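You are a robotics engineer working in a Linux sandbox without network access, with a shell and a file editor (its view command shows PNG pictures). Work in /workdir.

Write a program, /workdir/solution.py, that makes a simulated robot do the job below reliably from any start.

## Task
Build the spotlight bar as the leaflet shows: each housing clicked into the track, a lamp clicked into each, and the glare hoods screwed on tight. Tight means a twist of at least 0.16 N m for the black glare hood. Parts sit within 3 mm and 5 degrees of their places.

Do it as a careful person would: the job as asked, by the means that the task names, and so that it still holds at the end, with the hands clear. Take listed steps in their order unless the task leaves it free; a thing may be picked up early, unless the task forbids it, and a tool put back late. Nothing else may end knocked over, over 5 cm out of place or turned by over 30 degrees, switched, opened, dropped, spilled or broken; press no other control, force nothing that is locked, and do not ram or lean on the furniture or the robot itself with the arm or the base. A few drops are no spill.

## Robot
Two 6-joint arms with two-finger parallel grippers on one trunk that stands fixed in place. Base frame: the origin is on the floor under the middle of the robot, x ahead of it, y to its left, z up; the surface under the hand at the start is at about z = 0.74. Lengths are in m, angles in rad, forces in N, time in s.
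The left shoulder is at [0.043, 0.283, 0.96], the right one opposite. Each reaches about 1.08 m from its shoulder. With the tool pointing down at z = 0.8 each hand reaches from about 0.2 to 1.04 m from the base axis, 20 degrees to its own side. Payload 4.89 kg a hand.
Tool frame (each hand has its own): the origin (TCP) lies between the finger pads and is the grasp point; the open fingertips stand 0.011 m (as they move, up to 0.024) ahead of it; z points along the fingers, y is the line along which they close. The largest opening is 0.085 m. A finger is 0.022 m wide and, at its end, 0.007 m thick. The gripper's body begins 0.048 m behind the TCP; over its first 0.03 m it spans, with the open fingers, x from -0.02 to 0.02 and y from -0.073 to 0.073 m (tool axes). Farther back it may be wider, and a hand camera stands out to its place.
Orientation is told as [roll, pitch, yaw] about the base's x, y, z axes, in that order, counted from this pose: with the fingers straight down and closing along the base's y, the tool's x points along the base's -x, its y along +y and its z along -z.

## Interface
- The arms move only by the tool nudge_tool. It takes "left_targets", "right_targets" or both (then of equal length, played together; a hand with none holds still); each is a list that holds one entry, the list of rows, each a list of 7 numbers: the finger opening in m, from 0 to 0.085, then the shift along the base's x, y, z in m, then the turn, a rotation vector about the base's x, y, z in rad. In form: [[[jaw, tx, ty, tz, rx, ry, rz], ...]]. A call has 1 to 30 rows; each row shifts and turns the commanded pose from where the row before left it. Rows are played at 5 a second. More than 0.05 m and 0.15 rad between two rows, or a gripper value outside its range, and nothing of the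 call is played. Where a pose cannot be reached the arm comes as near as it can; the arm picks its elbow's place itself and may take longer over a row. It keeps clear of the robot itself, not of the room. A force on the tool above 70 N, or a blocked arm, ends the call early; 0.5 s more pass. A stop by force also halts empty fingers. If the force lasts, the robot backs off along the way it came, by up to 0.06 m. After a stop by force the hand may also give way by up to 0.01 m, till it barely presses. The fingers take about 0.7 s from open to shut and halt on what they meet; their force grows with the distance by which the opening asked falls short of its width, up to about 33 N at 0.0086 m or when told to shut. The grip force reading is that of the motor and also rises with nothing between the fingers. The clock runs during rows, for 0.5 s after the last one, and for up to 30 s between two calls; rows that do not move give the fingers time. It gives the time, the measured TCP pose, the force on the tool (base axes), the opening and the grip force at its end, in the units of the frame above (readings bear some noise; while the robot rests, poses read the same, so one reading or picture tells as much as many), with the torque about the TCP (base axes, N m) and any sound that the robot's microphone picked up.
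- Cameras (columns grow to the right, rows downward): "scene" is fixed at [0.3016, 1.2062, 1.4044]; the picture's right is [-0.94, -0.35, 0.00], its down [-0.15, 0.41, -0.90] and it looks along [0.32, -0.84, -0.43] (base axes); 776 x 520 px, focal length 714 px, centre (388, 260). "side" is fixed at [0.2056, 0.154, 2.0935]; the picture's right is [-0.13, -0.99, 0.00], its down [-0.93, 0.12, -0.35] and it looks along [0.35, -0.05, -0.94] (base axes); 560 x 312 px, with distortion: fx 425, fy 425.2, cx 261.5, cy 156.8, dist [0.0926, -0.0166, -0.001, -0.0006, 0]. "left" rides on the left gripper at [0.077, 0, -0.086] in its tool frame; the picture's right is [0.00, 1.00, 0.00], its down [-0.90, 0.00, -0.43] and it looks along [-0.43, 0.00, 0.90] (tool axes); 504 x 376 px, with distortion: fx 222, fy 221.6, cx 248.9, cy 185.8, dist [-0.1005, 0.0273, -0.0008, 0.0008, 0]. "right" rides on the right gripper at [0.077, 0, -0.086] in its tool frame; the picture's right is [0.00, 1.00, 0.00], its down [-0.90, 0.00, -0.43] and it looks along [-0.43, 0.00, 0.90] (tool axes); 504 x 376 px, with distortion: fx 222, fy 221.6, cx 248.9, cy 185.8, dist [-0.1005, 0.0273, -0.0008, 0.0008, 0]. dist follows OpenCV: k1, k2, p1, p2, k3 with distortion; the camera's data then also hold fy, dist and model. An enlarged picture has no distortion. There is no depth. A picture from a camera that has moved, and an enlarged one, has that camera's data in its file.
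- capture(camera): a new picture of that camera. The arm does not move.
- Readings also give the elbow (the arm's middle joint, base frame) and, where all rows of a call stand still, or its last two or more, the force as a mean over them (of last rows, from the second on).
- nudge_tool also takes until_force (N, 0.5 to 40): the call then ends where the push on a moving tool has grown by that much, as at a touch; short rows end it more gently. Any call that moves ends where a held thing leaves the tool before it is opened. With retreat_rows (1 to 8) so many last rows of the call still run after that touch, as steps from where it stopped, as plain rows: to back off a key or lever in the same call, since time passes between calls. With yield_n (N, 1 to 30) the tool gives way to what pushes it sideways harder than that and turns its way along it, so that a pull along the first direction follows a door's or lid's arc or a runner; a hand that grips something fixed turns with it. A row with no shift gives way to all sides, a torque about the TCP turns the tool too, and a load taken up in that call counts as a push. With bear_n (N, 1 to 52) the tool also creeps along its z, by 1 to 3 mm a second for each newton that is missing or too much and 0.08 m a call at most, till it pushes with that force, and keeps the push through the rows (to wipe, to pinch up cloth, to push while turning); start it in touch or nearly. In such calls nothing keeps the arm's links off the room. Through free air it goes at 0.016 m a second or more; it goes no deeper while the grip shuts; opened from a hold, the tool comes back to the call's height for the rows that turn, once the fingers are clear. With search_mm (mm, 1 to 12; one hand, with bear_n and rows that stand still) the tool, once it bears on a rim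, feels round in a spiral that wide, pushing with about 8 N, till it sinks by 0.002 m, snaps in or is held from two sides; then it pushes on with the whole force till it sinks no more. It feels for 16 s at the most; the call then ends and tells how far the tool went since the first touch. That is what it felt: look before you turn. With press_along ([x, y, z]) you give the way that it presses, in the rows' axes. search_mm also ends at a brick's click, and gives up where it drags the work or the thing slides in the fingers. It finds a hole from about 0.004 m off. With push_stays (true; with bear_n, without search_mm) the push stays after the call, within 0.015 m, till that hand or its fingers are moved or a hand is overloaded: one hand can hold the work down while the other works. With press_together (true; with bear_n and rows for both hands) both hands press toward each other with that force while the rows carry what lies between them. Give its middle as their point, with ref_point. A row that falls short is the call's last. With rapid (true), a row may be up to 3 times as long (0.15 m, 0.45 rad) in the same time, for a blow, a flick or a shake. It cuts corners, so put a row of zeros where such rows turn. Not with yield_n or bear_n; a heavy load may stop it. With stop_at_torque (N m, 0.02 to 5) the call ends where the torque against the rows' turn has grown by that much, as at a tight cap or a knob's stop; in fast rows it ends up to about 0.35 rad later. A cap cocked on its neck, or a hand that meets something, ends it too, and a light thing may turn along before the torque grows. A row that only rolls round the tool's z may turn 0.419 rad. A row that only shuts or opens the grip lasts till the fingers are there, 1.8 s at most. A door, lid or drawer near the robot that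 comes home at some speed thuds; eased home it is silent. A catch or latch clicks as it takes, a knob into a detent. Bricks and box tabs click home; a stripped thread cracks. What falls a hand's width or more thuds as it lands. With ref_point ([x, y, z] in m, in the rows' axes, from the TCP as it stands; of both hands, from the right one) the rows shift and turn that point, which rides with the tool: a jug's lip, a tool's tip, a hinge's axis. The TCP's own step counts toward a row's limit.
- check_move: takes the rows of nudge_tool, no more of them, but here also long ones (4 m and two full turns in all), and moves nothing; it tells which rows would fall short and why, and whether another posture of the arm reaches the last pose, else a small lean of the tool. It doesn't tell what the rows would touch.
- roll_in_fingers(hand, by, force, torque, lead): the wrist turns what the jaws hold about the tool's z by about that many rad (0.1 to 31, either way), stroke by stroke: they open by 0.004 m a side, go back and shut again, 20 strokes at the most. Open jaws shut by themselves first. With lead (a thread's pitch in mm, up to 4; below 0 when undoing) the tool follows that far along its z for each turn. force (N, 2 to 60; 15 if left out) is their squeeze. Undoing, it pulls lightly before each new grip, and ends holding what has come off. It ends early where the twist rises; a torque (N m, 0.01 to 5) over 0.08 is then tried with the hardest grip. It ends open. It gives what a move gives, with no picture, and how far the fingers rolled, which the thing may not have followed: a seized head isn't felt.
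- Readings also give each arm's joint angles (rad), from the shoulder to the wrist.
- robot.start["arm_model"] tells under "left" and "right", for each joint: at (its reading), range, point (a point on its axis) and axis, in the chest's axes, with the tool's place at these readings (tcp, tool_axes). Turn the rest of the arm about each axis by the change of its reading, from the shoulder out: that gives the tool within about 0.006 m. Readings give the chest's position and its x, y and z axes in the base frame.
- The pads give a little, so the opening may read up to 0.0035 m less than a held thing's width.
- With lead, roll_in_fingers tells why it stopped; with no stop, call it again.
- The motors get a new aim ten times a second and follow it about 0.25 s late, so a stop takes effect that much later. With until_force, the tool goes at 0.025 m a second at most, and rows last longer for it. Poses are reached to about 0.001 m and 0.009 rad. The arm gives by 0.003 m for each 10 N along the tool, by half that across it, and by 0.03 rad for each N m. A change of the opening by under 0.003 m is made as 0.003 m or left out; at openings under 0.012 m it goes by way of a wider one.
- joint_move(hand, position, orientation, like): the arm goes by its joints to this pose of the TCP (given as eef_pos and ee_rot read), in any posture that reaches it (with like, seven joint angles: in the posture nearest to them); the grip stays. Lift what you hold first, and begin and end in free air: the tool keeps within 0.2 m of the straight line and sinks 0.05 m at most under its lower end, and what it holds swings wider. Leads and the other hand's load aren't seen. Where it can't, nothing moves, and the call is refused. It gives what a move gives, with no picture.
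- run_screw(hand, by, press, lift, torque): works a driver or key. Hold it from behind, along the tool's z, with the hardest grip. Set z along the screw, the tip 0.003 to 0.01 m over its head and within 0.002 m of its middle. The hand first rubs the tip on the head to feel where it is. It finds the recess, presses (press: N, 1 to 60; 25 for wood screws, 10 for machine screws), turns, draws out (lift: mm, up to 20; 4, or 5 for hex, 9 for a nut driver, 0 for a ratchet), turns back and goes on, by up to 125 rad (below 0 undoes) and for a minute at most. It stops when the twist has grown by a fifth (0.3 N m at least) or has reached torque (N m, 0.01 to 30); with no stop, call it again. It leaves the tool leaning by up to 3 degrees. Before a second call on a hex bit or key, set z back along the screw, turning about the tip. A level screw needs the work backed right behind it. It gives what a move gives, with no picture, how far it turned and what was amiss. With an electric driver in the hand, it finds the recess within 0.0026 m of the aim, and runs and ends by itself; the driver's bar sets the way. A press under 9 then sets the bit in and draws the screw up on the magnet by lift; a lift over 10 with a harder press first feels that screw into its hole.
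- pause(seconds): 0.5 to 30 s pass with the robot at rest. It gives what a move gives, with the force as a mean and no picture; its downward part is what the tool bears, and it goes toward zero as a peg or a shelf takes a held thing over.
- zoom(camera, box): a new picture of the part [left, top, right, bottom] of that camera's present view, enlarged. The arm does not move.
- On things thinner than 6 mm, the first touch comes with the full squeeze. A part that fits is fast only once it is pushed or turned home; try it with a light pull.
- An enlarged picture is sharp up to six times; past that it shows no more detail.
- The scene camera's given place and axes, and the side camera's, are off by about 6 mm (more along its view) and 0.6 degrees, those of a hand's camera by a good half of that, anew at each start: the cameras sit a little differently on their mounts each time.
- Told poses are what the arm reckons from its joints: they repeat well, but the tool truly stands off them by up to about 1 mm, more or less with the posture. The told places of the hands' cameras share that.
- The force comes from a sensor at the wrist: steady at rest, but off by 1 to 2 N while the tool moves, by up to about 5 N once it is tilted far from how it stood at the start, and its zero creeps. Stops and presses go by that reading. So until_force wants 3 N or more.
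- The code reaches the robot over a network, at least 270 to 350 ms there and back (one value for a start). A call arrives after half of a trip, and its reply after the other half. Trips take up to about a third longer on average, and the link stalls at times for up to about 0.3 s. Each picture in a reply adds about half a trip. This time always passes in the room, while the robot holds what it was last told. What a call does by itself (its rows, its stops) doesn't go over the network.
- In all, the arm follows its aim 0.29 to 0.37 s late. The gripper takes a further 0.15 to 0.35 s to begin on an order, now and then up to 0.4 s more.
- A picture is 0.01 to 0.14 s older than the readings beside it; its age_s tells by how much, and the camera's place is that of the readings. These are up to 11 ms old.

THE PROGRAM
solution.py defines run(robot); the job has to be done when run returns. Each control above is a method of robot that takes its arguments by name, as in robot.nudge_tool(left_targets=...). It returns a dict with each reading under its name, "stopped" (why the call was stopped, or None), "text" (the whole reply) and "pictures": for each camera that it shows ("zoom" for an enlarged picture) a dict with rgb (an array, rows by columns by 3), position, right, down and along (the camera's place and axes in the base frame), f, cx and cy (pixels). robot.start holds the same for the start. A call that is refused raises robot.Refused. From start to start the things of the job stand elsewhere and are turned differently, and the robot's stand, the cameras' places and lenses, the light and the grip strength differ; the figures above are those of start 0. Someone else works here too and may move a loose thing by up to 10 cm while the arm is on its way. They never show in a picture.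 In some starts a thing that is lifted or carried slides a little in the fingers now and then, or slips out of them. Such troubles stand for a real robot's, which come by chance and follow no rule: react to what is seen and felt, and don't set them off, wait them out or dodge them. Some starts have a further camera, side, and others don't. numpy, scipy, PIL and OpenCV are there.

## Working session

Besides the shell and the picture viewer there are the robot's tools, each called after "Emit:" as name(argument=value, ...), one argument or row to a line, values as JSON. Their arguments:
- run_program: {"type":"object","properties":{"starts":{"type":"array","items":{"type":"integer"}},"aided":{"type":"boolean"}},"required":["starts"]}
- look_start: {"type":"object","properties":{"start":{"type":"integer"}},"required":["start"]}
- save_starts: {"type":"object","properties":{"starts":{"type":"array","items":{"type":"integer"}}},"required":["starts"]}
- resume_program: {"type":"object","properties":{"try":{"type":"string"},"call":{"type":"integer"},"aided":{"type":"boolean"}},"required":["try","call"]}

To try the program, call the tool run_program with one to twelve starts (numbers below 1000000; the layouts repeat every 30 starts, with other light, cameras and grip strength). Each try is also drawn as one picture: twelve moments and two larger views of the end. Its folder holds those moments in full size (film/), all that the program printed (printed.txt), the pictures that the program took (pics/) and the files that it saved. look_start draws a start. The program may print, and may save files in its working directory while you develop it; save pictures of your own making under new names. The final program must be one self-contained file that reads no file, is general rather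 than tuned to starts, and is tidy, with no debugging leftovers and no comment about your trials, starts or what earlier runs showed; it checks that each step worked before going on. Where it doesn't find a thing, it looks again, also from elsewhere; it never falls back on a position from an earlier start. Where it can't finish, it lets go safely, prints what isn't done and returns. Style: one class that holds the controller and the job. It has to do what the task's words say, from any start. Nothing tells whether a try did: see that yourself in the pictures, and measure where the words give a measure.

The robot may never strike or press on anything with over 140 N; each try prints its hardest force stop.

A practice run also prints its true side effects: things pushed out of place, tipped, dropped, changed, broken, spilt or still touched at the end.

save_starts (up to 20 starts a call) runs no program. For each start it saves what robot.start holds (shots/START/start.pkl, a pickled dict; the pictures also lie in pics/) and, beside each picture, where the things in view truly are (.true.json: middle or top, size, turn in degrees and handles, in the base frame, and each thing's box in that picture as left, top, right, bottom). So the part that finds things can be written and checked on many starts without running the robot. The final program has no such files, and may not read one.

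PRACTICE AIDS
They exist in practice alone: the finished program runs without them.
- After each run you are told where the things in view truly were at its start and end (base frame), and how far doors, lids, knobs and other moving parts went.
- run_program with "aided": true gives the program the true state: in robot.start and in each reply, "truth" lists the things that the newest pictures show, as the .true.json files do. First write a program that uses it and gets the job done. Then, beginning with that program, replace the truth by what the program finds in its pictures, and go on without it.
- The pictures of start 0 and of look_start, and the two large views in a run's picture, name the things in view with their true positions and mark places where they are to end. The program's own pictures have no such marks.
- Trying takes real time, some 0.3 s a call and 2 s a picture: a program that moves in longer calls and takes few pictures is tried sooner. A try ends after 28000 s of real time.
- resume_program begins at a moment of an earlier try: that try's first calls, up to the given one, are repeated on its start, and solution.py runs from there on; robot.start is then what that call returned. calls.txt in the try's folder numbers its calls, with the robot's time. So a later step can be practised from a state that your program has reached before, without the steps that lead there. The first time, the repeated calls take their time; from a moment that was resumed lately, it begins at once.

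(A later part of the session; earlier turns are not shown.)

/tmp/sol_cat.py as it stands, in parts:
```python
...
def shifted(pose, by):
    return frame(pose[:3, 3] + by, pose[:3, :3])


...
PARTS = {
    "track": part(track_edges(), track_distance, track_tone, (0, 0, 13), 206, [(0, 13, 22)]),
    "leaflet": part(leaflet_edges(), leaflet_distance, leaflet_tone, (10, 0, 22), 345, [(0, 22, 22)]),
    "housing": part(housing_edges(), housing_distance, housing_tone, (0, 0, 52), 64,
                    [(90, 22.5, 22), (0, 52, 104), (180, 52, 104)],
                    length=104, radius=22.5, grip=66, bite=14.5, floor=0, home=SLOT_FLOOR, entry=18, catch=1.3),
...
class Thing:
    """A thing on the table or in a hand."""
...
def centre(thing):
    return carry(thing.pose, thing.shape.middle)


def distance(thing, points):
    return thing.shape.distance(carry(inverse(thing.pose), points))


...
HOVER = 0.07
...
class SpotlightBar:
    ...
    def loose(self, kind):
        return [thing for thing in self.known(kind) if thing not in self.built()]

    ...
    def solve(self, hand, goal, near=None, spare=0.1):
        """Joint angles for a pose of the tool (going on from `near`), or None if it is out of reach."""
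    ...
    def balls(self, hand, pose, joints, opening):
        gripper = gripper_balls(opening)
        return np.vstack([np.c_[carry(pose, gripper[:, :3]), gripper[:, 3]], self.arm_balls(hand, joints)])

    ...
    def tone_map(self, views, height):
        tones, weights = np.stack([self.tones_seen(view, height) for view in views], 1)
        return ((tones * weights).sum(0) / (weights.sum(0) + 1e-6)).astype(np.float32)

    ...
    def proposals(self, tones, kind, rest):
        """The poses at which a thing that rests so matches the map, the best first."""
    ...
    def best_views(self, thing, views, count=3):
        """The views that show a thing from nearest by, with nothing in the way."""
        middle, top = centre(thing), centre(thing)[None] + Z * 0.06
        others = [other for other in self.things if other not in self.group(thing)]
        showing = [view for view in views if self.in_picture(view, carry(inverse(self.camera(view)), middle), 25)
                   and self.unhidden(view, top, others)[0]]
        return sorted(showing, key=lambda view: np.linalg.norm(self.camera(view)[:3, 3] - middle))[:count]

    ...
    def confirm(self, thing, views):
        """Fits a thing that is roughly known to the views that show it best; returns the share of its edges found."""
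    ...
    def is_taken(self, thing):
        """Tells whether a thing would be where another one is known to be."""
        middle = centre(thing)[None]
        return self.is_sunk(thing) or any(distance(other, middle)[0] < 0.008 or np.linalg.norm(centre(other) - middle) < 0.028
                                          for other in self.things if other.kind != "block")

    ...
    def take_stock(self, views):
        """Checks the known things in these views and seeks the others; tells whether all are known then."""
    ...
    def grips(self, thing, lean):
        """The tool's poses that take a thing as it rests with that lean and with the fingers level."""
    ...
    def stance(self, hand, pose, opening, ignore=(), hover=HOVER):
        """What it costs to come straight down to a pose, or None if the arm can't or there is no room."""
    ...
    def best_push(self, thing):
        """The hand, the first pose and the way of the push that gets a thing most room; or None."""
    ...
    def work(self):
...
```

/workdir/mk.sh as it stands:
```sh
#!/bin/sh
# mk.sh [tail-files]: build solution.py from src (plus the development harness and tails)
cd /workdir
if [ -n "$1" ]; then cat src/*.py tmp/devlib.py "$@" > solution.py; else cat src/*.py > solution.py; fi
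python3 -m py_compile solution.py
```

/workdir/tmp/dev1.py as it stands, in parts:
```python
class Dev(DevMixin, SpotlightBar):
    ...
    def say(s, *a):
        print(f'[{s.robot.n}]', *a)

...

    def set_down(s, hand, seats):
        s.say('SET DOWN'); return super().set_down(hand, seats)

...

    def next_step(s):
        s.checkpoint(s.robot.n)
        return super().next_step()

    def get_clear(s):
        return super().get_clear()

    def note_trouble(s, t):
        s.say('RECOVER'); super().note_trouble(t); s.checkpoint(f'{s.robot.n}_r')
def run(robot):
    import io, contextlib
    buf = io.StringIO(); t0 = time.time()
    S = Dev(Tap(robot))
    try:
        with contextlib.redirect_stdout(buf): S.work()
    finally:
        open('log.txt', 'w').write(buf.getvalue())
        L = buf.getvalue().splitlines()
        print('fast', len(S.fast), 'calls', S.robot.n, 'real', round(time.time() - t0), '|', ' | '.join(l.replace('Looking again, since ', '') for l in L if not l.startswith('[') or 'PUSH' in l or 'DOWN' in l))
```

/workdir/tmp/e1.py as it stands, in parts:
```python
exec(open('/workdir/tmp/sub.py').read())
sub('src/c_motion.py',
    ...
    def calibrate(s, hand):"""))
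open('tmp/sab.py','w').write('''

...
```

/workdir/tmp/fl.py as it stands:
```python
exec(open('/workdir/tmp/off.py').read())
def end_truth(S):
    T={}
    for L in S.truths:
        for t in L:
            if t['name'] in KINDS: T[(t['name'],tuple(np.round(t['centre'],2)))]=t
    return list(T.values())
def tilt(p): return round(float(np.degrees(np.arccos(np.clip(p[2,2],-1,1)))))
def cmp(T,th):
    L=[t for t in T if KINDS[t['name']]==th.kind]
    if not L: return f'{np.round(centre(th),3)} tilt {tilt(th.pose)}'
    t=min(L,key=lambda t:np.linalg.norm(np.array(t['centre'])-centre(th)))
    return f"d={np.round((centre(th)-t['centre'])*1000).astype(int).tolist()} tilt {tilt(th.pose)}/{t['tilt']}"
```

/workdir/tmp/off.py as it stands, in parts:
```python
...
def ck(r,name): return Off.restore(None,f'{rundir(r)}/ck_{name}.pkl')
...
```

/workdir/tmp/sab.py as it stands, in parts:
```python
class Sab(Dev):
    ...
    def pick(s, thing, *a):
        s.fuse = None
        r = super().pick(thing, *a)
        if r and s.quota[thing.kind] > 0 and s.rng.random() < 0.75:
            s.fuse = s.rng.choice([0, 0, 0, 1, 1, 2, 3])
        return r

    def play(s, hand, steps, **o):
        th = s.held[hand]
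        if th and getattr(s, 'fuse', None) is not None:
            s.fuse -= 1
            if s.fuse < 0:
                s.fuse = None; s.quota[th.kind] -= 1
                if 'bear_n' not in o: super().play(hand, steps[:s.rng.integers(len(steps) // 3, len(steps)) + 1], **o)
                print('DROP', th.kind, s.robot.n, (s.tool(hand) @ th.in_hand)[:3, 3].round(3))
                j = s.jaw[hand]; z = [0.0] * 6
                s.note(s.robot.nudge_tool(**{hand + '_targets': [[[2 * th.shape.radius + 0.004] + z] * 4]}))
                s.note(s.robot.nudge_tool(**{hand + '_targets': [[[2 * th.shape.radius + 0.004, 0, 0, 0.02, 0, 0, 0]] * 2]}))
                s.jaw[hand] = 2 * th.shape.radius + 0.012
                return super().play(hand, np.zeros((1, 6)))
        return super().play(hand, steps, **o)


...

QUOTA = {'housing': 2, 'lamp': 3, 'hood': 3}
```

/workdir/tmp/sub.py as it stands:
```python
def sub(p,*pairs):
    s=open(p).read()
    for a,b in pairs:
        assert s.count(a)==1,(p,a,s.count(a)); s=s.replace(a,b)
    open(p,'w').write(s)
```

```bash
cd /workdir && python3 - <<'E'
exec(open('tmp/sub.py').read())
sub('tmp/sab.py',('''    def play(s, hand, steps, **o):''','''    def next_step(s):
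        return len(s.fast) < UPTO and super().next_step()

    def note_trouble(s, t):
        super().note_trouble(t); s.tr = getattr(s, 'tr', []) + [str(t)]
        if 'slipped' not in str(t) and s.tr[-3:] == [str(t)] * 3: raise SystemError('loop')

    def play(s, hand, steps, **o):'''),
("        with contextlib.redirect_stdout(buf): S.work()\n","        with contextlib.redirect_stdout(buf), contextlib.suppress(SystemError): S.work()\n"),
("QUOTA = {'housing': 2, 'lamp': 3, 'hood': 3}","QUOTA = {'housing': 3, 'lamp': 0, 'hood': 0}; UPTO = 3"),
("s.rng.choice([0, 0, 0, 1, 1, 2, 3])","s.rng.choice([0, 0, 0, 0, 1, 1, 2])"),
("rng.integers(len(steps) // 3, len(steps))","rng.integers(len(steps) // 5, len(steps))"))
sub('tmp/dev1.py',('''    def set_down(s, hand, seats):''','''    def best_push(s, thing):
        r = super().best_push(thing); s.say('PUSH FREE', thing.kind, centre(thing), r and (r[0], r[2])); return r

    def set_down(s, hand, seats):'''))
E
./mk.sh tmp/dev1.py tmp/sab.py; export OMP_NUM_THREADS=1 OPENBLAS_NUM_THREADS=1; (python3 tmp/mock.py 0 1 2 3 4 5 6 7 8 9 10 11 12 13 14 & python3 tmp/mock.py 15 16 17 18 19 20 21 22 23 24 25 26 27 28 29; wait) | sort -n | cut -c1-260
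```

```text
0 [0, 3, 3, 3, 1] ok 13s 146 57 1366 cal5 cal5 hou:l0.8 hou:l0.8 hou:l0.9 lam:r0.0 lam:l0.0 lam:r0.0 hoo:l0.0 [l4.5/0.0] hoo:l0.0 [l4.5/0.0] hoo:r0.0 [l4.5/0.0]
1 [0, 3, 3, 3, 1] ok 16s 154 58 1360 cal5 cal5 hou:l0.8 hou:l0.8 hou:l-2.4 DOWN hou:l0.8 lam:r0.0 lam:r0.0 lam:r0.0 hoo:l0.0 [r4.5/0.0] hoo:r0.0 [r4.5/0.0] hoo:r0.0 [l4.5/0.0]
2 [0, 3, 3, 3, 1] ok 16s 145 57 1342 cal5 cal5 hou:l0.8 hou:l0.8 hou:l0.8 lam:r0.0 lam:l0.0 lam:l0.0 hoo:r0.0 [r4.5/0.0] hoo:l0.0 [l4.5/0.0] hoo:r0.3 [l4.5/0.0]
3 [1, 3, 3, 3, 1] ok 14s 152 58 1286 cal5 cal5 hou:l0.8 hou:l0.8 hou:l1.6 DOWN hou:l0.8 lam:r0.0 lam:r0.0 lam:r0.0 hoo:l0.0 [r4.5/0.0] hoo:r0.0 [l4.5/0.0] hoo:l0.0 [l4.5/0.0]
4 [1, 3, 3, 3, 1] ok 11s 145 57 1301 cal5 cal5 hou:r0.8 hou:r0.8 hou:l0.8 lam:r0.0 lam:r0.0 lam:r0.0 hoo:r0.0 [r4.5/0.0] hoo:l0.0 [r4.5/0.0] hoo:r0.0 [l4.5/0.0]
5 [0, 3, 3, 3, 1] ok 12s 144 57 1284 cal5 cal5 hou:l0.8 hou:l0.8 hou:l0.9 lam:r0.0 lam:r0.0 lam:r0.0 hoo:l0.0 [r4.5/0.0] hoo:r0.0 [l4.5/0.0] hoo:r0.0 [r4.5/0.0]
6 [0, 3, 3, 3, 1] ok 10s 146 57 1276 cal5 cal5 hou:l0.8 hou:l0.8 hou:l0.8 lam:r0.0 lam:r0.0 lam:r0.3 hoo:l0.0 [r4.5/0.0] hoo:r0.0 [r4.5/0.0] hoo:l0.0 [l4.5/0.0]
7 [0, 3, 3, 3, 1] ok 13s 155 58 1343 cal5 cal5 hou:l0.8 hou:l0.9 hou:l1.6 DOWN hou:l0.8 lam:r0.0 lam:r0.0 lam:r0.0 hoo:l0.0 [r4.5/0.0] hoo:r0.0 [r4.5/0.0] hoo:r0.0 [r4.5/0.0]
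8 [1, 3, 3, 3, 1] ok 11s 147 57 1307 cal5 cal5 hou:l0.8 hou:r0.8 hou:l0.9 lam:r0.0 lam:r0.0 lam:r0.0 hoo:r0.0 [l4.5/0.0] hoo:l0.0 [r4.5/0.0] hoo:r0.0 [r4.5/0.0]
9 [0, 3, 3, 3, 1] ok 13s 143 57 1235 cal5 cal5 hou:l0.8 hou:l0.8 hou:l0.8 lam:r0.0 lam:r0.0 lam:r0.0 hoo:r0.0 [r4.5/0.0] hoo:l0.0 [l4.5/0.0] hoo:l0.0 [l4.5/0.0]
10 [0, 3, 3, 3, 1] ok 10s 143 56 1259 cal5 cal4 hou:r0.8 hou:l0.8 hou:l0.8 lam:r0.0 lam:r0.0 lam:r0.3 hoo:r0.0 [r4.5/0.0] hoo:r0.0 [r4.5/0.0] hoo:l0.3 [l2.1/0.4]
11 [0, 3, 3, 3, 1] ok 10s 145 57 1291 cal5 cal5 hou:l0.8 hou:l0.8 hou:l0.8 lam:r0.0 lam:r0.3 lam:l0.3 hoo:l0.0 [l4.5/0.0] hoo:r0.0 [l4.5/0.0] hoo:l0.0 [l4.5/0.0]
12 [0, 3, 3, 3, 1] ok 9s 142 57 1250 cal5 cal5 hou:l0.8 hou:l0.8 hou:l0.8 lam:r0.0 lam:r0.0 lam:r0.0 hoo:r0.0 [r4.5/0.0] hoo:l0.0 [l4.5/0.0] hoo:l0.0 [r4.5/0.0]
13 [0, 3, 3, 3, 1] ok 10s 151 58 1293 cal5 cal5 hou:l0.8 hou:l0.9 hou:l1.6 DOWN hou:l0.8 lam:r0.0 lam:r0.0 lam:l0.3 hoo:l0.0 [l4.5/0.0] hoo:l0.0 [l4.5/0.0] hoo:l0.0 [l4.5/0.0]
14 [0, 3, 3, 3, 1] ok 10s 143 57 1246 cal5 cal5 hou:l0.8 hou:l0.8 hou:l0.8 lam:r0.0 lam:r0.3 lam:r0.6 hoo:l0.0 [l4.5/0.0] hoo:l0.0 [l4.5/0.0] hoo:r0.0 [r4.5/0.0]
15 [1, 3, 3, 3, 1] ok 11s 143 57 1304 cal5 cal5 hou:l0.8 hou:l0.9 hou:r0.8 lam:r0.0 lam:r0.0 lam:r0.0 hoo:l0.0 [l4.5/0.0] hoo:l0.0 [r4.5/0.0] hoo:r0.0 [r4.5/0.0]
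16 [0, 3, 3, 3, 1] ok 9s 145 57 1337 cal5 cal5 hou:l0.8 hou:l0.8 hou:l0.9 lam:r0.0 lam:r0.0 lam:r0.3 hoo:l0.0 [l4.5/0.0] hoo:r0.0 [l4.5/0.0] hoo:r0.3 [l4.5/0.0]
17 [1, 3, 3, 3, 1] ok 12s 156 58 1372 cal5 cal5 hou:r0.8 hou:l0.8 hou:l1.6 DOWN hou:l0.8 lam:r0.0 lam:r0.0 lam:r0.0 hoo:l0.0 [l4.5/0.0] hoo:l0.0 [r4.5/0.0] hoo:l0.0 [r4.5/0.0]
18 [0, 3, 3, 3, 1] ok 12s 146 57 1295 cal5 cal5 hou:l0.8 hou:l0.8 hou:l0.8 lam:l0.0 lam:r0.0 lam:r0.0 hoo:l0.0 [l4.5/0.0] hoo:r0.0 [l4.5/0.0] hoo:r0.0 [r4.5/0.0]
19 [0, 3, 3, 3, 1] ok 11s 143 57 1263 cal5 cal5 hou:l0.8 hou:l0.8 hou:l0.8 lam:r0.0 lam:r0.0 lam:r0.0 hoo:r0.0 [l4.5/0.0] hoo:l0.0 [r4.5/0.0] hoo:r0.0 [r4.5/0.0]
20 [0, 3, 3, 3, 1] ok 13s 163 59 1391 cal5 cal5 hou:l0.8 hou:r1.6 DOWN hou:r0.8 hou:r1.6 DOWN hou:r0.8 lam:r0.0 lam:r0.0 lam:r0.0 hoo:l0.0 [r4.5/0.0] hoo:r0.0 [l4.5/0.0] hoo:r0.0 [r4.5/0.0]
21 [0, 3, 3, 3, 1] ok 13s 152 58 1313 cal5 cal5 hou:l0.8 hou:l0.8 hou:l1.6 DOWN hou:l0.8 lam:r0.0 lam:r0.0 lam:l0.3 hoo:r0.0 [r4.5/0.0] hoo:l0.0 [l4.5/0.0] hoo:l0.0 [l4.5/0.0]
22 [0, 3, 3, 3, 1] ok 16s 141 57 1190 cal5 cal5 hou:l0.8 hou:l0.8 hou:l0.8 lam:r0.0 lam:r0.0 lam:r0.0 hoo:r0.0 [r4.5/0.0] hoo:r0.0 [r4.5/0.0] hoo:r0.0 [r4.5/0.0]
23 [0, 3, 3, 3, 1] ok 15s 154 58 1344 cal5 cal5 hou:l0.8 hou:l0.8 hou:l1.6 DOWN hou:l0.8 lam:l0.0 lam:r0.0 lam:l0.0 hoo:l0.0 [l4.5/0.0] hoo:r0.0 [r4.5/0.0] hoo:l0.0 [l4.5/0.0]
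24 [0, 3, 3, 3, 1] ok 12s 151 58 1283 cal5 cal5 hou:l0.8 hou:l1.6 DOWN hou:l0.8 hou:l0.8 lam:r0.0 lam:r0.0 lam:r0.0 hoo:l0.0 [l4.5/0.0] hoo:l0.0 [r4.5/0.0] hoo:r0.0 [r4.5/0.0]
25 [0, 3, 3, 3, 1] ok 15s 156 58 1375 cal5 cal5 hou:l0.8 hou:r0.8 hou:l1.6 DOWN hou:r0.8 lam:r0.0 lam:r0.0 lam:r0.0 hoo:l0.0 [l4.5/0.0] hoo:r0.0 [r4.5/0.0] hoo:r0.0 [l4.5/0.0]
26 [0, 3, 3, 3, 1] ok 10s 154 58 1377 cal5 cal5 hou:l0.8 hou:l0.8 hou:l-2.0 DOWN hou:l0.8 lam:r0.0 lam:r0.0 lam:r0.3 hoo:l0.0 [l4.5/0.0] hoo:l0.0 [l4.5/0.0] hoo:l0.0 [r4.5/0.0]
27 [0, 3, 3, 3, 1] ok 13s 144 57 1298 cal5 cal5 hou:r0.8 hou:l0.8 hou:l0.8 lam:r0.0 lam:r0.0 lam:r0.0 hoo:r0.0 [r4.5/0.0] hoo:l0.0 [l4.5/0.0] hoo:l0.0 [r4.5/0.0]
28 [1, 3, 3, 3, 1] ok 11s 148 57 1343 cal5 cal5 hou:l0.8 hou:l0.8 hou:r0.8 lam:l0.0 lam:r0.0 lam:l0.0 hoo:l0.0 [r4.5/0.0] hoo:r0.0 [l4.5/0.0] hoo:l0.0 [l4.5/0.0]
29 [0, 3, 3, 3, 1] ok 8s 144 57 1280 cal5 cal5 hou:l0.8 hou:l0.8 hou:l0.8 lam:r0.0 lam:r0.0 lam:r0.0 hoo:l0.0 [r4.5/0.0] hoo:r0.0 [l4.5/0.0] hoo:r0.0 [r4.5/0.0]
```

Emit:
run_program(
  starts=[200,205,206,211,217,223,227,231],
)

```text
start 200: the program ran to its end; ended at 898 s after 352 calls; force stops 0; side effects: none; picture: runs/022_start200/film.png
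truly, at the start (base frame, m): white lighting track middle [0.666, -0.109, 0.753], turned -91.0 degrees; white spot housing middle [0.498, -0.007, 0.762], turned 48.0 degrees; white spot housing middle [0.799, -0.155, 0.762], turned 108.0 degrees; white spot housing middle [0.785, 0.037, 0.762], turned -120.0 degrees; reflector lamp middle [0.7, -0.363, 0.782], turned -95.0 degrees; reflector lamp middle [0.768, -0.369, 0.782], turned -95.0 degrees; reflector lamp middle [0.835, -0.375, 0.782], turned -95.0 degrees; black glare hood middle [0.732, 0.148, 0.762], turned 108.0 degrees; black glare hood middle [0.542, 0.221, 0.762], turned 8.0 degrees; black glare hood middle [0.776, -0.272, 0.762], turned 169.0 degrees; wooden lamp block middle [0.768, -0.369, 0.757], turned -95.0 degrees
truly, at the end (base frame, m): white lighting track middle [0.667, -0.109, 0.753], turned -91.0 degrees; white spot housing middle [0.667, -0.109, 0.8], turned 89.0 degrees; white spot housing middle [0.668, 0.016, 0.8], turned 89.0 degrees; white spot housing middle [0.665, -0.234, 0.8], turned 89.0 degrees; reflector lamp middle [0.7, -0.363, 0.782], turned -95.0 degrees; reflector lamp middle [0.768, -0.369, 0.782], turned -95.0 degrees; reflector lamp middle [0.835, -0.375, 0.782], turned -95.0 degrees; black glare hood middle [0.732, 0.148, 0.762], turned 108.0 degrees; black glare hood middle [0.542, 0.221, 0.762], turned 8.0 degrees; black glare hood middle [0.776, -0.272, 0.762], turned 169.0 degrees
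fast 3 calls 352 real 1373 | DROP housing 76 [0.582 0.03  0.828] | the housing!. | [96] fallen housing [ 0.6014 -0.0642  0.7628] tilt 89 False False 0.96 | DROP housing 137 [ 0.664 -0.234  0.77 ] | the housing!. | [159] fallen housing [ 0.665  -0.2337  0.8012] tilt 0 True False 0.98 | [189] PUSH IN 2 | the housing!. | [221] fallen housing [ 0.6015 -0.0651  0.764 ] tilt 74 False False 0.93 | DROP housing 265 [ 0.666 -0.11   0.764] | the housing!. | [286] fallen housing [ 0.6662 -0.1087  0.8016] tilt 0 True False 0.96 | [316] PUSH IN 1 | [330] SET DOWN | Not done: 3 of the 3 lamps not clicked in. | Not done: 3 of the 3 hoods not screwed on.

start 205: the program ran to its end; ended at 806 s after 297 calls; force stops 0; side effects: none; picture: runs/022_start205/film.png
truly, at the start (base frame, m): white lighting track middle [0.747, -0.034, 0.753], turned -89.0 degrees; white spot housing middle [0.572, 0.07, 0.762], turned 52.0 degrees; white spot housing middle [0.781, 0.245, 0.762], turned -88.0 degrees; white spot housing middle [0.875, 0.1, 0.762], turned 139.0 degrees; reflector lamp middle [0.761, -0.31, 0.782], turned -84.0 degrees; reflector lamp middle [0.829, -0.304, 0.782], turned -84.0 degrees; reflector lamp middle [0.896, -0.297, 0.782], turned -84.0 degrees; black glare hood middle [0.884, 0.24, 0.762], turned 118.0 degrees; black glare hood middle [0.651, -0.097, 0.762], turned -140.0 degrees; black glare hood middle [0.88, -0.104, 0.762], turned -107.0 degrees; wooden lamp block middle [0.829, -0.304, 0.757], turned -84.0 degrees
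truly, at the end (base frame, m): white lighting track middle [0.748, -0.034, 0.753], turned -89.0 degrees; white spot housing middle [0.746, 0.091, 0.8], turned 91.0 degrees; white spot housing middle [0.749, -0.159, 0.8], turned 91.0 degrees; white spot housing middle [0.748, -0.034, 0.8], turned 91.0 degrees; reflector lamp middle [0.761, -0.31, 0.782], turned -84.0 degrees; reflector lamp middle [0.829, -0.304, 0.782], turned -84.0 degrees; reflector lamp middle [0.896, -0.297, 0.782], turned -84.0 degrees; black glare hood middle [0.884, 0.24, 0.762], turned 118.0 degrees; black glare hood middle [0.647, -0.099, 0.762], turned -143.0 degrees; black glare hood middle [0.88, -0.104, 0.762], turned -107.0 degrees
fast 3 calls 297 real 1346 | DROP housing 95 [ 0.748 -0.159  0.836] | the housing!. | [116] fallen housing [ 0.7165 -0.1596  0.7694] tilt 99 False False 0.93 | [153] SET DOWN | DROP housing 154 [0.506 0.012 0.923] | the housing!. | [174] fallen housing [0.564  0.0188 0.7621] tilt 89 False False 0.97 | [228] SET DOWN | DROP housing 229 [ 0.685 -0.043  0.897] | the housing!. | [249] fallen housing [ 0.6957 -0.0576  0.7918] tilt 18 False False 0.91 | Not done: 3 of the 3 lamps not clicked in. | Not done: 3 of the 3 hoods not screwed on.

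start 206: the program ran to its end; ended at 884 s after 357 calls; force stops 0; side effects: none; picture: runs/022_start206/film.png
truly, at the start (base frame, m): white lighting track middle [0.762, 0.038, 0.753], turned -88.0 degrees; white spot housing middle [0.801, 0.507, 0.762], turned -22.0 degrees; white spot housing middle [0.521, 0.309, 0.762], turned -146.0 degrees; white spot housing middle [0.968, 0.403, 0.762], turned 69.0 degrees; reflector lamp middle [0.648, -0.274, 0.782], turned -78.0 degrees; reflector lamp middle [0.715, -0.26, 0.782], turned -78.0 degrees; reflector lamp middle [0.781, -0.245, 0.782], turned -78.0 degrees; black glare hood middle [0.566, -0.02, 0.762], turned 121.0 degrees; black glare hood middle [0.639, 0.177, 0.762], turned -136.0 degrees; black glare hood middle [0.881, 0.134, 0.762], turned -144.0 degrees; wooden lamp block middle [0.715, -0.26, 0.757], turned -78.0 degrees
truly, at the end (base frame, m): white lighting track middle [0.762, 0.037, 0.753], turned -88.0 degrees; white spot housing middle [0.762, 0.037, 0.8], turned -87.0 degrees; white spot housing middle [0.757, 0.162, 0.8], turned 92.0 degrees; white spot housing middle [0.768, -0.088, 0.8], turned 93.0 degrees; reflector lamp middle [0.648, -0.274, 0.782], turned -78.0 degrees; reflector lamp middle [0.715, -0.26, 0.782], turned -78.0 degrees; reflector lamp middle [0.781, -0.245, 0.782], turned -78.0 degrees; black glare hood middle [0.566, -0.02, 0.762], turned 121.0 degrees; black glare hood middle [0.639, 0.177, 0.762], turned -136.0 degrees; black glare hood middle [0.881, 0.134, 0.762], turned -144.0 degrees
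fast 3 calls 357 real 1378 | DROP housing 83 [0.756 0.162 0.77 ] | the housing!. | [104] fallen housing [0.7566 0.1621 0.8021] tilt 0 True False 0.9 | [134] PUSH IN 0 | DROP housing 150 [0.791 0.421 0.938] | the housing!. | [170] fallen housing [0.6967 0.3463 0.7645] tilt 90 False False 0.94 | DROP housing 208 [0.763 0.038 0.837] | the housing!. | [228] fallen housing [ 0.6912 -0.0368  0.7644] tilt 90 False False 0.89 | the housing isn't where it was. | [334] SET DOWN | Not done: 3 of the 3 lamps not clicked in. | Not done: 3 of the 3 hoods not screwed on.

start 211: the program ran to its end; ended at 767 s after 286 calls; force stops 0; side effects: none; picture: runs/022_start211/film.png
truly, at the start (base frame, m): white lighting track middle [0.72, -0.079, 0.753], turned -85.0 degrees; white spot housing middle [0.591, 0.082, 0.762], turned 35.0 degrees; white spot housing middle [0.927, 0.185, 0.762], turned 21.0 degrees; white spot housing middle [0.807, 0.338, 0.762], turned 135.0 degrees; reflector lamp middle [0.524, -0.401, 0.782], turned -66.0 degrees; reflector lamp middle [0.586, -0.373, 0.782], turned -66.0 degrees; reflector lamp middle [0.648, -0.346, 0.782], turned -66.0 degrees; black glare hood middle [0.834, -0.057, 0.762], turned -160.0 degrees; black glare hood middle [0.56, -0.105, 0.762], turned 98.0 degrees; black glare hood middle [0.502, -0.218, 0.762], turned 14.0 degrees; wooden lamp block middle [0.586, -0.373, 0.757], turned -66.0 degrees; leaflet middle [0.986, -0.105, 0.873], turned -89.0 degrees
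truly, at the end (base frame, m): white lighting track middle [0.72, -0.079, 0.753], turned -85.0 degrees; white spot housing middle [0.71, 0.045, 0.8], turned 95.0 degrees; white spot housing middle [0.73, -0.204, 0.8], turned 95.0 degrees; white spot housing middle [0.72, -0.079, 0.8], turned 95.0 degrees; reflector lamp middle [0.524, -0.401, 0.782], turned -66.0 degrees; reflector lamp middle [0.586, -0.373, 0.782], turned -66.0 degrees; reflector lamp middle [0.648, -0.346, 0.782], turned -66.0 degrees; black glare hood middle [0.834, -0.057, 0.762], turned -160.0 degrees; black glare hood middle [0.56, -0.105, 0.762], turned 98.0 degrees; black glare hood middle [0.502, -0.218, 0.762], turned 14.0 degrees; wooden lamp block middle [0.586, -0.373, 0.757], turned -66.0 degrees
fast 3 calls 286 real 1279 | DROP housing 82 [0.708 0.045 0.77 ] | the housing!. | [103] fallen housing [0.7082 0.0461 0.8019] tilt 0 True False 0.96 | [133] PUSH IN 0 | DROP housing 151 [ 0.718 -0.079  0.772] | the housing!. | [172] fallen housing [ 0.7185 -0.0786  0.8017] tilt 0 True False 0.92 | [202] PUSH IN 1 | [215] SET DOWN | DROP housing 217 [0.81  0.17  0.833] | the housing!. | [238] fallen housing [0.8036 0.2203 0.7627] tilt 90 False False 0.87 | Not done: 3 of the 3 lamps not clicked in. | Not done: 3 of the 3 hoods not screwed on.

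start 217: the program ran to its end; ended at 873 s after 320 calls; force stops 0; side effects: none; picture: runs/022_start217/film.png
truly, at the start (base frame, m): white lighting track middle [0.657, -0.144, 0.753], turned -2.0 degrees; white spot housing middle [0.845, -0.005, 0.762], turned -146.0 degrees; white spot housing middle [0.776, 0.111, 0.762], turned 91.0 degrees; white spot housing middle [0.868, 0.256, 0.762], turned -116.0 degrees; reflector lamp middle [0.763, -0.316, 0.782], turned -84.0 degrees; reflector lamp middle [0.831, -0.308, 0.782], turned -84.0 degrees; reflector lamp middle [0.898, -0.301, 0.782], turned -84.0 degrees; black glare hood middle [0.577, 0.145, 0.762], turned 74.0 degrees; black glare hood middle [0.581, -0.007, 0.762], turned 11.0 degrees; black glare hood middle [0.715, 0.008, 0.762], turned -130.0 degrees; wooden lamp block middle [0.831, -0.308, 0.757], turned -84.0 degrees
truly, at the end (base frame, m): white lighting track middle [0.658, -0.143, 0.753], turned -2.0 degrees; white spot housing middle [0.533, -0.139, 0.8], turned 178.0 degrees; white spot housing middle [0.658, -0.143, 0.8], turned -2.0 degrees; white spot housing middle [0.783, -0.148, 0.8], turned -2.0 degrees; reflector lamp middle [0.763, -0.316, 0.782], turned -84.0 degrees; reflector lamp middle [0.831, -0.308, 0.782], turned -84.0 degrees; reflector lamp middle [0.898, -0.301, 0.782], turned -84.0 degrees; black glare hood middle [0.577, 0.145, 0.762], turned 74.0 degrees; black glare hood middle [0.581, -0.007, 0.762], turned 11.0 degrees; black glare hood middle [0.705, -0.011, 0.762], turned -123.0 degrees
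fast 3 calls 320 real 1517 | DROP housing 77 [0.734 0.054 0.848] | the housing!. | [98] fallen housing [0.7307 0.0653 0.7753] tilt 59 False False 0.84 | [98] fallen hood [ 0.7122 -0.0048  0.7581] tilt 8 False False 0.94 | DROP housing 136 [ 0.664 -0.029  0.834] | the housing!. | [157] fallen housing [ 0.7002 -0.0131  0.8001] tilt 72 False False 0.89 | [157] fallen hood [ 0.8556 -0.0319  0.7645] tilt 71 False False 0.77 | [187] fallen hood [ 0.8552 -0.0331  0.7625] tilt 76 False False 0.77 | DROP housing 195 [ 0.568 -0.081  0.839] | the housing!. | [215] fallen housing [ 0.6413 -0.1336  0.78  ] tilt 56 False False 0.84 | [245] fallen hood [ 0.7063 -0.0117  0.7574] tilt 1 False False 1.0 | [289] SET DOWN | Not done: 3 of the 3 lamps not clicked in. | Not done: 3 of the 3 hoods not screwed on.

start 223: the program ran to its end; ended at 616 s after 260 calls; force stops 0; side effects: none; picture: runs/022_start223/film.png
truly, at the start (base frame, m): white lighting track middle [0.743, 0.12, 0.753], turned -92.0 degrees; white spot housing middle [0.689, 0.383, 0.762], turned -177.0 degrees; white spot housing middle [0.869, 0.228, 0.762], turned 145.0 degrees; white spot housing middle [0.554, 0.216, 0.762], turned 42.0 degrees; reflector lamp middle [0.716, -0.181, 0.782], turned -98.0 degrees; reflector lamp middle [0.784, -0.191, 0.782], turned -98.0 degrees; reflector lamp middle [0.851, -0.201, 0.782], turned -98.0 degrees; black glare hood middle [0.677, 0.473, 0.762], turned -174.0 degrees; black glare hood middle [0.562, 0.105, 0.762], turned 14.0 degrees; black glare hood middle [0.49, 0.355, 0.762], turned 106.0 degrees; leaflet middle [1.009, 0.125, 0.873], turned -90.0 degrees; wooden lamp block middle [0.784, -0.191, 0.757], turned -98.0 degrees
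truly, at the end (base frame, m): white lighting track middle [0.743, 0.12, 0.753], turned -92.0 degrees; white spot housing middle [0.743, 0.12, 0.8], turned 88.0 degrees; white spot housing middle [0.869, 0.228, 0.762], turned 145.0 degrees; white spot housing middle [0.748, 0.245, 0.8], turned 88.0 degrees; reflector lamp middle [0.716, -0.181, 0.782], turned -98.0 degrees; reflector lamp middle [0.784, -0.191, 0.782], turned -98.0 degrees; reflector lamp middle [0.851, -0.201, 0.782], turned -98.0 degrees; black glare hood middle [0.677, 0.473, 0.762], turned -174.0 degrees; black glare hood middle [0.562, 0.105, 0.762], turned 14.0 degrees; black glare hood middle [0.49, 0.355, 0.762], turned 106.0 degrees; leaflet middle [1.009, 0.125, 0.873], turned -90.0 degrees
fast 2 calls 260 real 1003 | DROP housing 82 [0.748 0.245 0.76 ] | the housing!. | [103] fallen housing [0.7473 0.2452 0.8018] tilt 0 True False 0.91 | [133] PUSH IN 2 | there is no room to take the housing. | there is no room to take the housing. | there is no room to take the housing.

start 227: the program ran to its end; ended at 729 s after 293 calls; force stops 0; side effects: none; picture: runs/022_start227/film.png
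truly, at the start (base frame, m): white lighting track middle [0.529, -0.154, 0.753], turned -1.0 degrees; white spot housing middle [0.58, 0.189, 0.762], turned -127.0 degrees; white spot housing middle [0.816, 0.241, 0.762], turned 107.0 degrees; white spot housing middle [0.628, 0.009, 0.762], turned -82.0 degrees; reflector lamp middle [0.558, -0.314, 0.782], turned -96.0 degrees; reflector lamp middle [0.626, -0.322, 0.782], turned -96.0 degrees; reflector lamp middle [0.694, -0.329, 0.782], turned -96.0 degrees; black glare hood middle [0.502, 0.087, 0.762], turned -90.0 degrees; black glare hood middle [0.685, 0.318, 0.762], turned 67.0 degrees; black glare hood middle [0.811, 0.024, 0.762], turned -31.0 degrees; wooden lamp block middle [0.626, -0.322, 0.757], turned -96.0 degrees
truly, at the end (base frame, m): white lighting track middle [0.529, -0.155, 0.753], turned -1.0 degrees; white spot housing middle [0.404, -0.152, 0.8], turned 179.0 degrees; white spot housing middle [0.654, -0.157, 0.8], turned 179.0 degrees; white spot housing middle [0.529, -0.155, 0.8], turned -1.0 degrees; reflector lamp middle [0.558, -0.314, 0.782], turned -96.0 degrees; reflector lamp middle [0.626, -0.322, 0.782], turned -96.0 degrees; reflector lamp middle [0.694, -0.329, 0.782], turned -96.0 degrees; black glare hood middle [0.502, 0.087, 0.762], turned -90.0 degrees; black glare hood middle [0.685, 0.318, 0.762], turned 67.0 degrees; black glare hood middle [0.811, 0.024, 0.762], turned -31.0 degrees
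fast 3 calls 293 real 1171 | DROP housing 81 [ 0.403 -0.153  0.77 ] | the housing!. | [103] fallen housing [ 0.4029 -0.1522  0.8007] tilt 0 True False 0.95 | [133] PUSH IN 0 | [163] SET DOWN | DROP housing 164 [0.666 0.086 0.851] | the housing!. | [185] fallen housing [0.696  0.1359 0.7625] tilt 90 False False 0.93 | DROP housing 223 [0.631 0.035 0.85 ] | the housing!. | [244] fallen housing [0.6934 0.1329 0.7634] tilt 90 False False 0.91 | Not done: 3 of the 3 lamps not clicked in. | Not done: 3 of the 3 hoods not screwed on.

start 231: the program ran to its end; ended at 562 s after 223 calls; force stops 0; side effects: none; picture: runs/022_start231/film.png
truly, at the start (base frame, m): white lighting track middle [0.722, 0.106, 0.753], turned -97.0 degrees; white spot housing middle [0.741, 0.463, 0.762], turned 38.0 degrees; white spot housing middle [0.498, 0.213, 0.762], turned -169.0 degrees; white spot housing middle [0.948, 0.429, 0.762], turned 179.0 degrees; reflector lamp middle [0.692, -0.24, 0.782], turned -53.0 degrees; reflector lamp middle [0.746, -0.199, 0.782], turned -53.0 degrees; reflector lamp middle [0.801, -0.159, 0.782], turned -53.0 degrees; black glare hood middle [0.842, 0.207, 0.762], turned -92.0 degrees; black glare hood middle [0.462, 0.089, 0.762], turned -18.0 degrees; black glare hood middle [0.6, 0.126, 0.762], turned -49.0 degrees; wooden lamp block middle [0.746, -0.199, 0.757], turned -53.0 degrees
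truly, at the end (base frame, m): white lighting track middle [0.722, 0.106, 0.753], turned -97.0 degrees; white spot housing middle [0.738, 0.23, 0.8], turned 83.0 degrees; white spot housing middle [0.722, 0.106, 0.8], turned 83.0 degrees; white spot housing middle [0.706, -0.017, 0.8], turned 83.0 degrees; reflector lamp middle [0.692, -0.24, 0.782], turned -53.0 degrees; reflector lamp middle [0.746, -0.199, 0.782], turned -53.0 degrees; reflector lamp middle [0.801, -0.159, 0.782], turned -53.0 degrees; black glare hood middle [0.842, 0.207, 0.762], turned -92.0 degrees; black glare hood middle [0.462, 0.089, 0.762], turned -18.0 degrees; black glare hood middle [0.6, 0.126, 0.762], turned -49.0 degrees
fast 3 calls 223 real 962 | DROP housing 95 [0.72  0.108 0.77 ] | the housing!. | [116] fallen housing [0.7212 0.1074 0.8017] tilt 0 True False 0.93 | [146] PUSH IN 1 | DROP housing 164 [ 0.704 -0.017  0.77 ] | the housing!. | [185] fallen housing [ 0.7053 -0.0167  0.8017] tilt 0 True False 0.89 | [215] PUSH IN 0 | Not done: 3 of the 3 lamps not clicked in. | Not done: 3 of the 3 hoods not screwed on.
```

```bash
cd /workdir; grep -h "stock\|sits" runs/022_start211/log.txt runs/022_start231/log.txt runs/022_start227/log.txt | sed -E 's/\[[-0-9., ]+\]//g' | cut -c1-120; tail -32 runs/022_start223/log.txt | cut -c1-200
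```

```text
 stock False table 0.74 trac hous hous hous hood hood hood lamp lamp bloc
 stock False table 0.74 trac hous hous hous hood hood hood lamp lamp bloc
 stock False table 0.7406 trac hous hous hous hood hood hood lamp lamp bloc
 stock False table 0.7406 trac hous hous hood hood hood lamp lamp bloc hous lamp
 sits housing 0.92
 stock False table 0.7406 trac hous hous hood hood hood lamp lamp bloc hous lamp
 stock False table 0.7406 trac hous hood hood hood lamp lamp bloc hous lamp hous
 sits housing 0.94
 stock False table 0.7406 trac hous hood hood hood lamp lamp bloc hous lamp hous
 stock False table 0.7406 trac hood hood hood lamp lamp bloc hous lamp hous hous
 stock False table 0.7406 trac hood hood hood lamp lamp bloc hous lamp hous hous
 stock False table 0.74 trac hous hous hous hood hood hood lamp lamp lamp bloc
 stock False table 0.74 trac hous hous hous hood hood hood lamp lamp lamp bloc
 stock False table 0.7404 trac hous hous hous hood hood hood lamp lamp lamp bloc
 stock False table 0.7404 trac hous hood hood hood lamp lamp lamp bloc hous hous
 sits housing 0.88
 stock False table 0.7404 trac hous hood hood hood lamp lamp lamp bloc hous hous
 stock False table 0.7404 trac hood hood hood lamp lamp lamp bloc hous hous hous
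 sits housing 0.94
 stock False table 0.7404 trac hood hood hood lamp lamp lamp bloc hous hous hous
 stock False table 0.74 trac hous hous hous hood hood hood lamp lamp lamp bloc
 stock False table 0.74 trac hous hous hous hood hood hood lamp lamp lamp bloc
 stock False table 0.7395 trac hous hous hous hood hood hood lamp lamp lamp bloc
 stock False table 0.7395 trac hous hous hood hood hood lamp lamp lamp hous bloc
 sits housing 1.0
 stock False table 0.7395 trac hous hous hood hood hood lamp lamp lamp hous bloc
 stock False table 0.7395 trac hood hood hood lamp lamp lamp hous bloc hous hous
 stock False table 0.7395 trac hood hood hood lamp lamp lamp hous bloc hous hous
 stock False table 0.7395 trac hood hood hood lamp lamp lamp hous bloc hous hous
 stock False table 0.7395 trac hood hood hood lamp lamp lamp hous bloc hous hous
[133] PUSH IN 2
[136] bar [ 0.2 -0.3  0.2] -0.0006 share 0.92
[139] press True 1 [-4.5 -0.5 27.4]
[140] PICK housing left 0.95 [0.8784 0.2426 0.7697] 0.063
[142] confirm housing 0.93 [0.869 0.228 0.763]
[142] confirm housing 0.93 [0.869  0.228  0.7631]
[142] RECOVER
Looking again, since there is no room to take the housing.
[160] stock False table 0.7405 trac[0.742, 0.12, 0.754] hous[0.868, 0.228, 0.763] hous[0.689, 0.382, 0.763] hood[0.677, 0.472, 0.762] hood[0.561, 0.105, 0.762] hood[0.49, 0.354, 0.762] lamp[0.784, -0.
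[190] stock False table 0.7405 trac[0.743, 0.119, 0.754] hous[0.869, 0.228, 0.763] hous[0.689, 0.383, 0.763] hood[0.677, 0.473, 0.762] hood[0.561, 0.105, 0.762] hood[0.49, 0.355, 0.762] lamp[0.783, -0
[190] PICK housing left 0.79 [0.6877 0.4022 0.7685] 0.063
[193] confirm housing 1.0 [0.6893 0.384  0.763 ]
[193] confirm housing 1.0 [0.6893 0.384  0.7629]
[193] confirm hood 0.98 [0.4896 0.3547 0.7622]
[193] RECOVER
Looking again, since there is no room to take the housing.
[211] stock False table 0.7405 trac[0.743, 0.12, 0.754] hous[0.868, 0.228, 0.763] hous[0.689, 0.383, 0.763] hood[0.677, 0.473, 0.762] hood[0.561, 0.105, 0.762] hood[0.489, 0.354, 0.762] lamp[0.784, -0
[241] stock False table 0.7405 trac[0.743, 0.12, 0.754] hous[0.869, 0.228, 0.763] hous[0.689, 0.383, 0.763] hood[0.677, 0.473, 0.762] hood[0.561, 0.104, 0.762] hood[0.489, 0.355, 0.762] lamp[0.783, -0
[241] PICK housing left 0.95 [0.6879 0.4015 0.7692] 0.063
[244] confirm housing 0.9 [0.689  0.3837 0.7632]
[244] confirm housing 0.9 [0.689  0.3837 0.7632]
[244] confirm hood 1.0 [0.4888 0.3546 0.7622]
[250] load housing [-0.  -0.1 -0.1] [ 0.     0.    -0.003] [0.96]
[251] bar [-0.1  1.1  0.1] -0.0 share 0.91
[252] bar [0.2 0.4 0.3] 0.0005 share 1.0
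[255] left 1.3 [-2.6  0.1  0.9]
[256] press True 1 [-3.2  2.2 26.9]
[258] PICK housing left 0.95 [0.8786 0.2428 0.7701] 0.063
[260] confirm housing 0.92 [0.8687 0.2283 0.7633]
[260] confirm housing 0.92 [0.8687 0.2283 0.7634]
[260] RECOVER
Looking again, since there is no room to take the housing.
```

```bash
cd /workdir && cat > tmp/o22.py <<'E'
exec(open("/workdir/tmp/fl.py").read())
for n,lean,loc in (('142_r',0.95,(0.869,0.228)),('193_r',0.785,(0.689,0.384)),('260_r',0.95,(0.869,0.228))):
    S=ck(223,n); th=min(S.loose('housing'),key=lambda t:np.linalg.norm(centre(t)[:2]-loc)); h='left'
    print(n,tilt(th.pose),th.pose[2,:3])
    for pose in S.grips(th,lean):
        j=S.solve(h,pose); a=j if j is None else S.solve(h,shifted(pose,Z*HOVER),j)
        print('  ',pose[:3,3],j,a,S.stance(h,pose,0.063,[th]))
        if j is not None:
            b=S.balls(h,pose,j,0.054); print('     table',(b[:,2]-b[:,3]-S.table+np.where(b[:,3]<0.008,0.02,-0.005)).min(),[(t.kind,round((distance(t,b[:,:3])-b[:,3]).min(),4)) for t in S.things if t is not th and (distance(t,b[:,:3])-b[:,3]).min()<0.02])
S=ck(211,'s18'); V=S.views; S.take_stock(V); rest,h=PARTS['lamp'].rests[0]; S.things=[t for t in S.things if t.kind not in('lamp','block')]
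for p in S.proposals(S.tone_map(V,h),'lamp',rest)[:30]:
    th=Thing('lamp',p)
    if not S.is_taken(th): print(p[:2,3].round(3),len(S.best_views(th,V)),round(float(S.confirm(th,V)),2),end=' | ')
E
python3 tmp/o22.py
```

```text
142_r 90 [-0.0035  1.     -0.0036]
   [0.8794 0.2431 0.769 ] [-0.0818  1.3311  0.3778  1.2797  1.1022  0.7789] None None
     table 0.027022870701325346 []
193_r 90 [-0.0037  1.      0.0017]
   [0.6884 0.4032 0.7682] [-0.4542  0.7254  1.7236  2.0715  0.8658  1.0219] [-0.4542  0.6051  1.7019  1.9296  0.8658  1.022 ] None
     table 0.023115442654925603 [('hood', np.float64(0.0018))]
260_r 90 [0.0092 1.     0.0025]
   [0.8792 0.2433 0.7694] [-0.0809  1.325   0.3883  1.2886  1.1068  0.7804] None None
     table 0.027385672847165848 []
[ 1.137 -0.003] 1 0.2 | [1.134 0.339] 1 0.26 | [ 0.705 -0.237] 3 0.29 | [1.083 0.228] 2 0.21 | [0.918 0.087] 3 0.24 | [ 0.93  -0.537] 2 0.24 | [ 1.137 -0.3  ] 1 0.23 | [ 0.645 -0.342] 3 0.86 | [ 1.002 -0.549] 1 0.22 | [0.876 0.066] 3 0.28 | [1.137 0.072] 1 0.24 | [ 1.137 -0.057] 1 0.39 | [ 1.122 -0.111] 1 0.29 | [0.939 0.648] 1 0.24 | [ 1.029 -0.63 ] 1 0.15 | [0.39  0.492] 2 0.18 | [0.987 0.687] 1 0.27 | [0.351 0.543] 1 0.12 | [ 0.879 -0.12 ] 3 0.28 | [ 0.582 -0.366] 2 0.81 | [0.753 0.546] 3 0.22 | [ 0.522 -0.393] 2 0.91 | [0.912 0.015] 3 0.3 | [ 0.579 -0.63 ] 1 0.1 | [ 1.104 -0.441] 2 0.34 | 
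```

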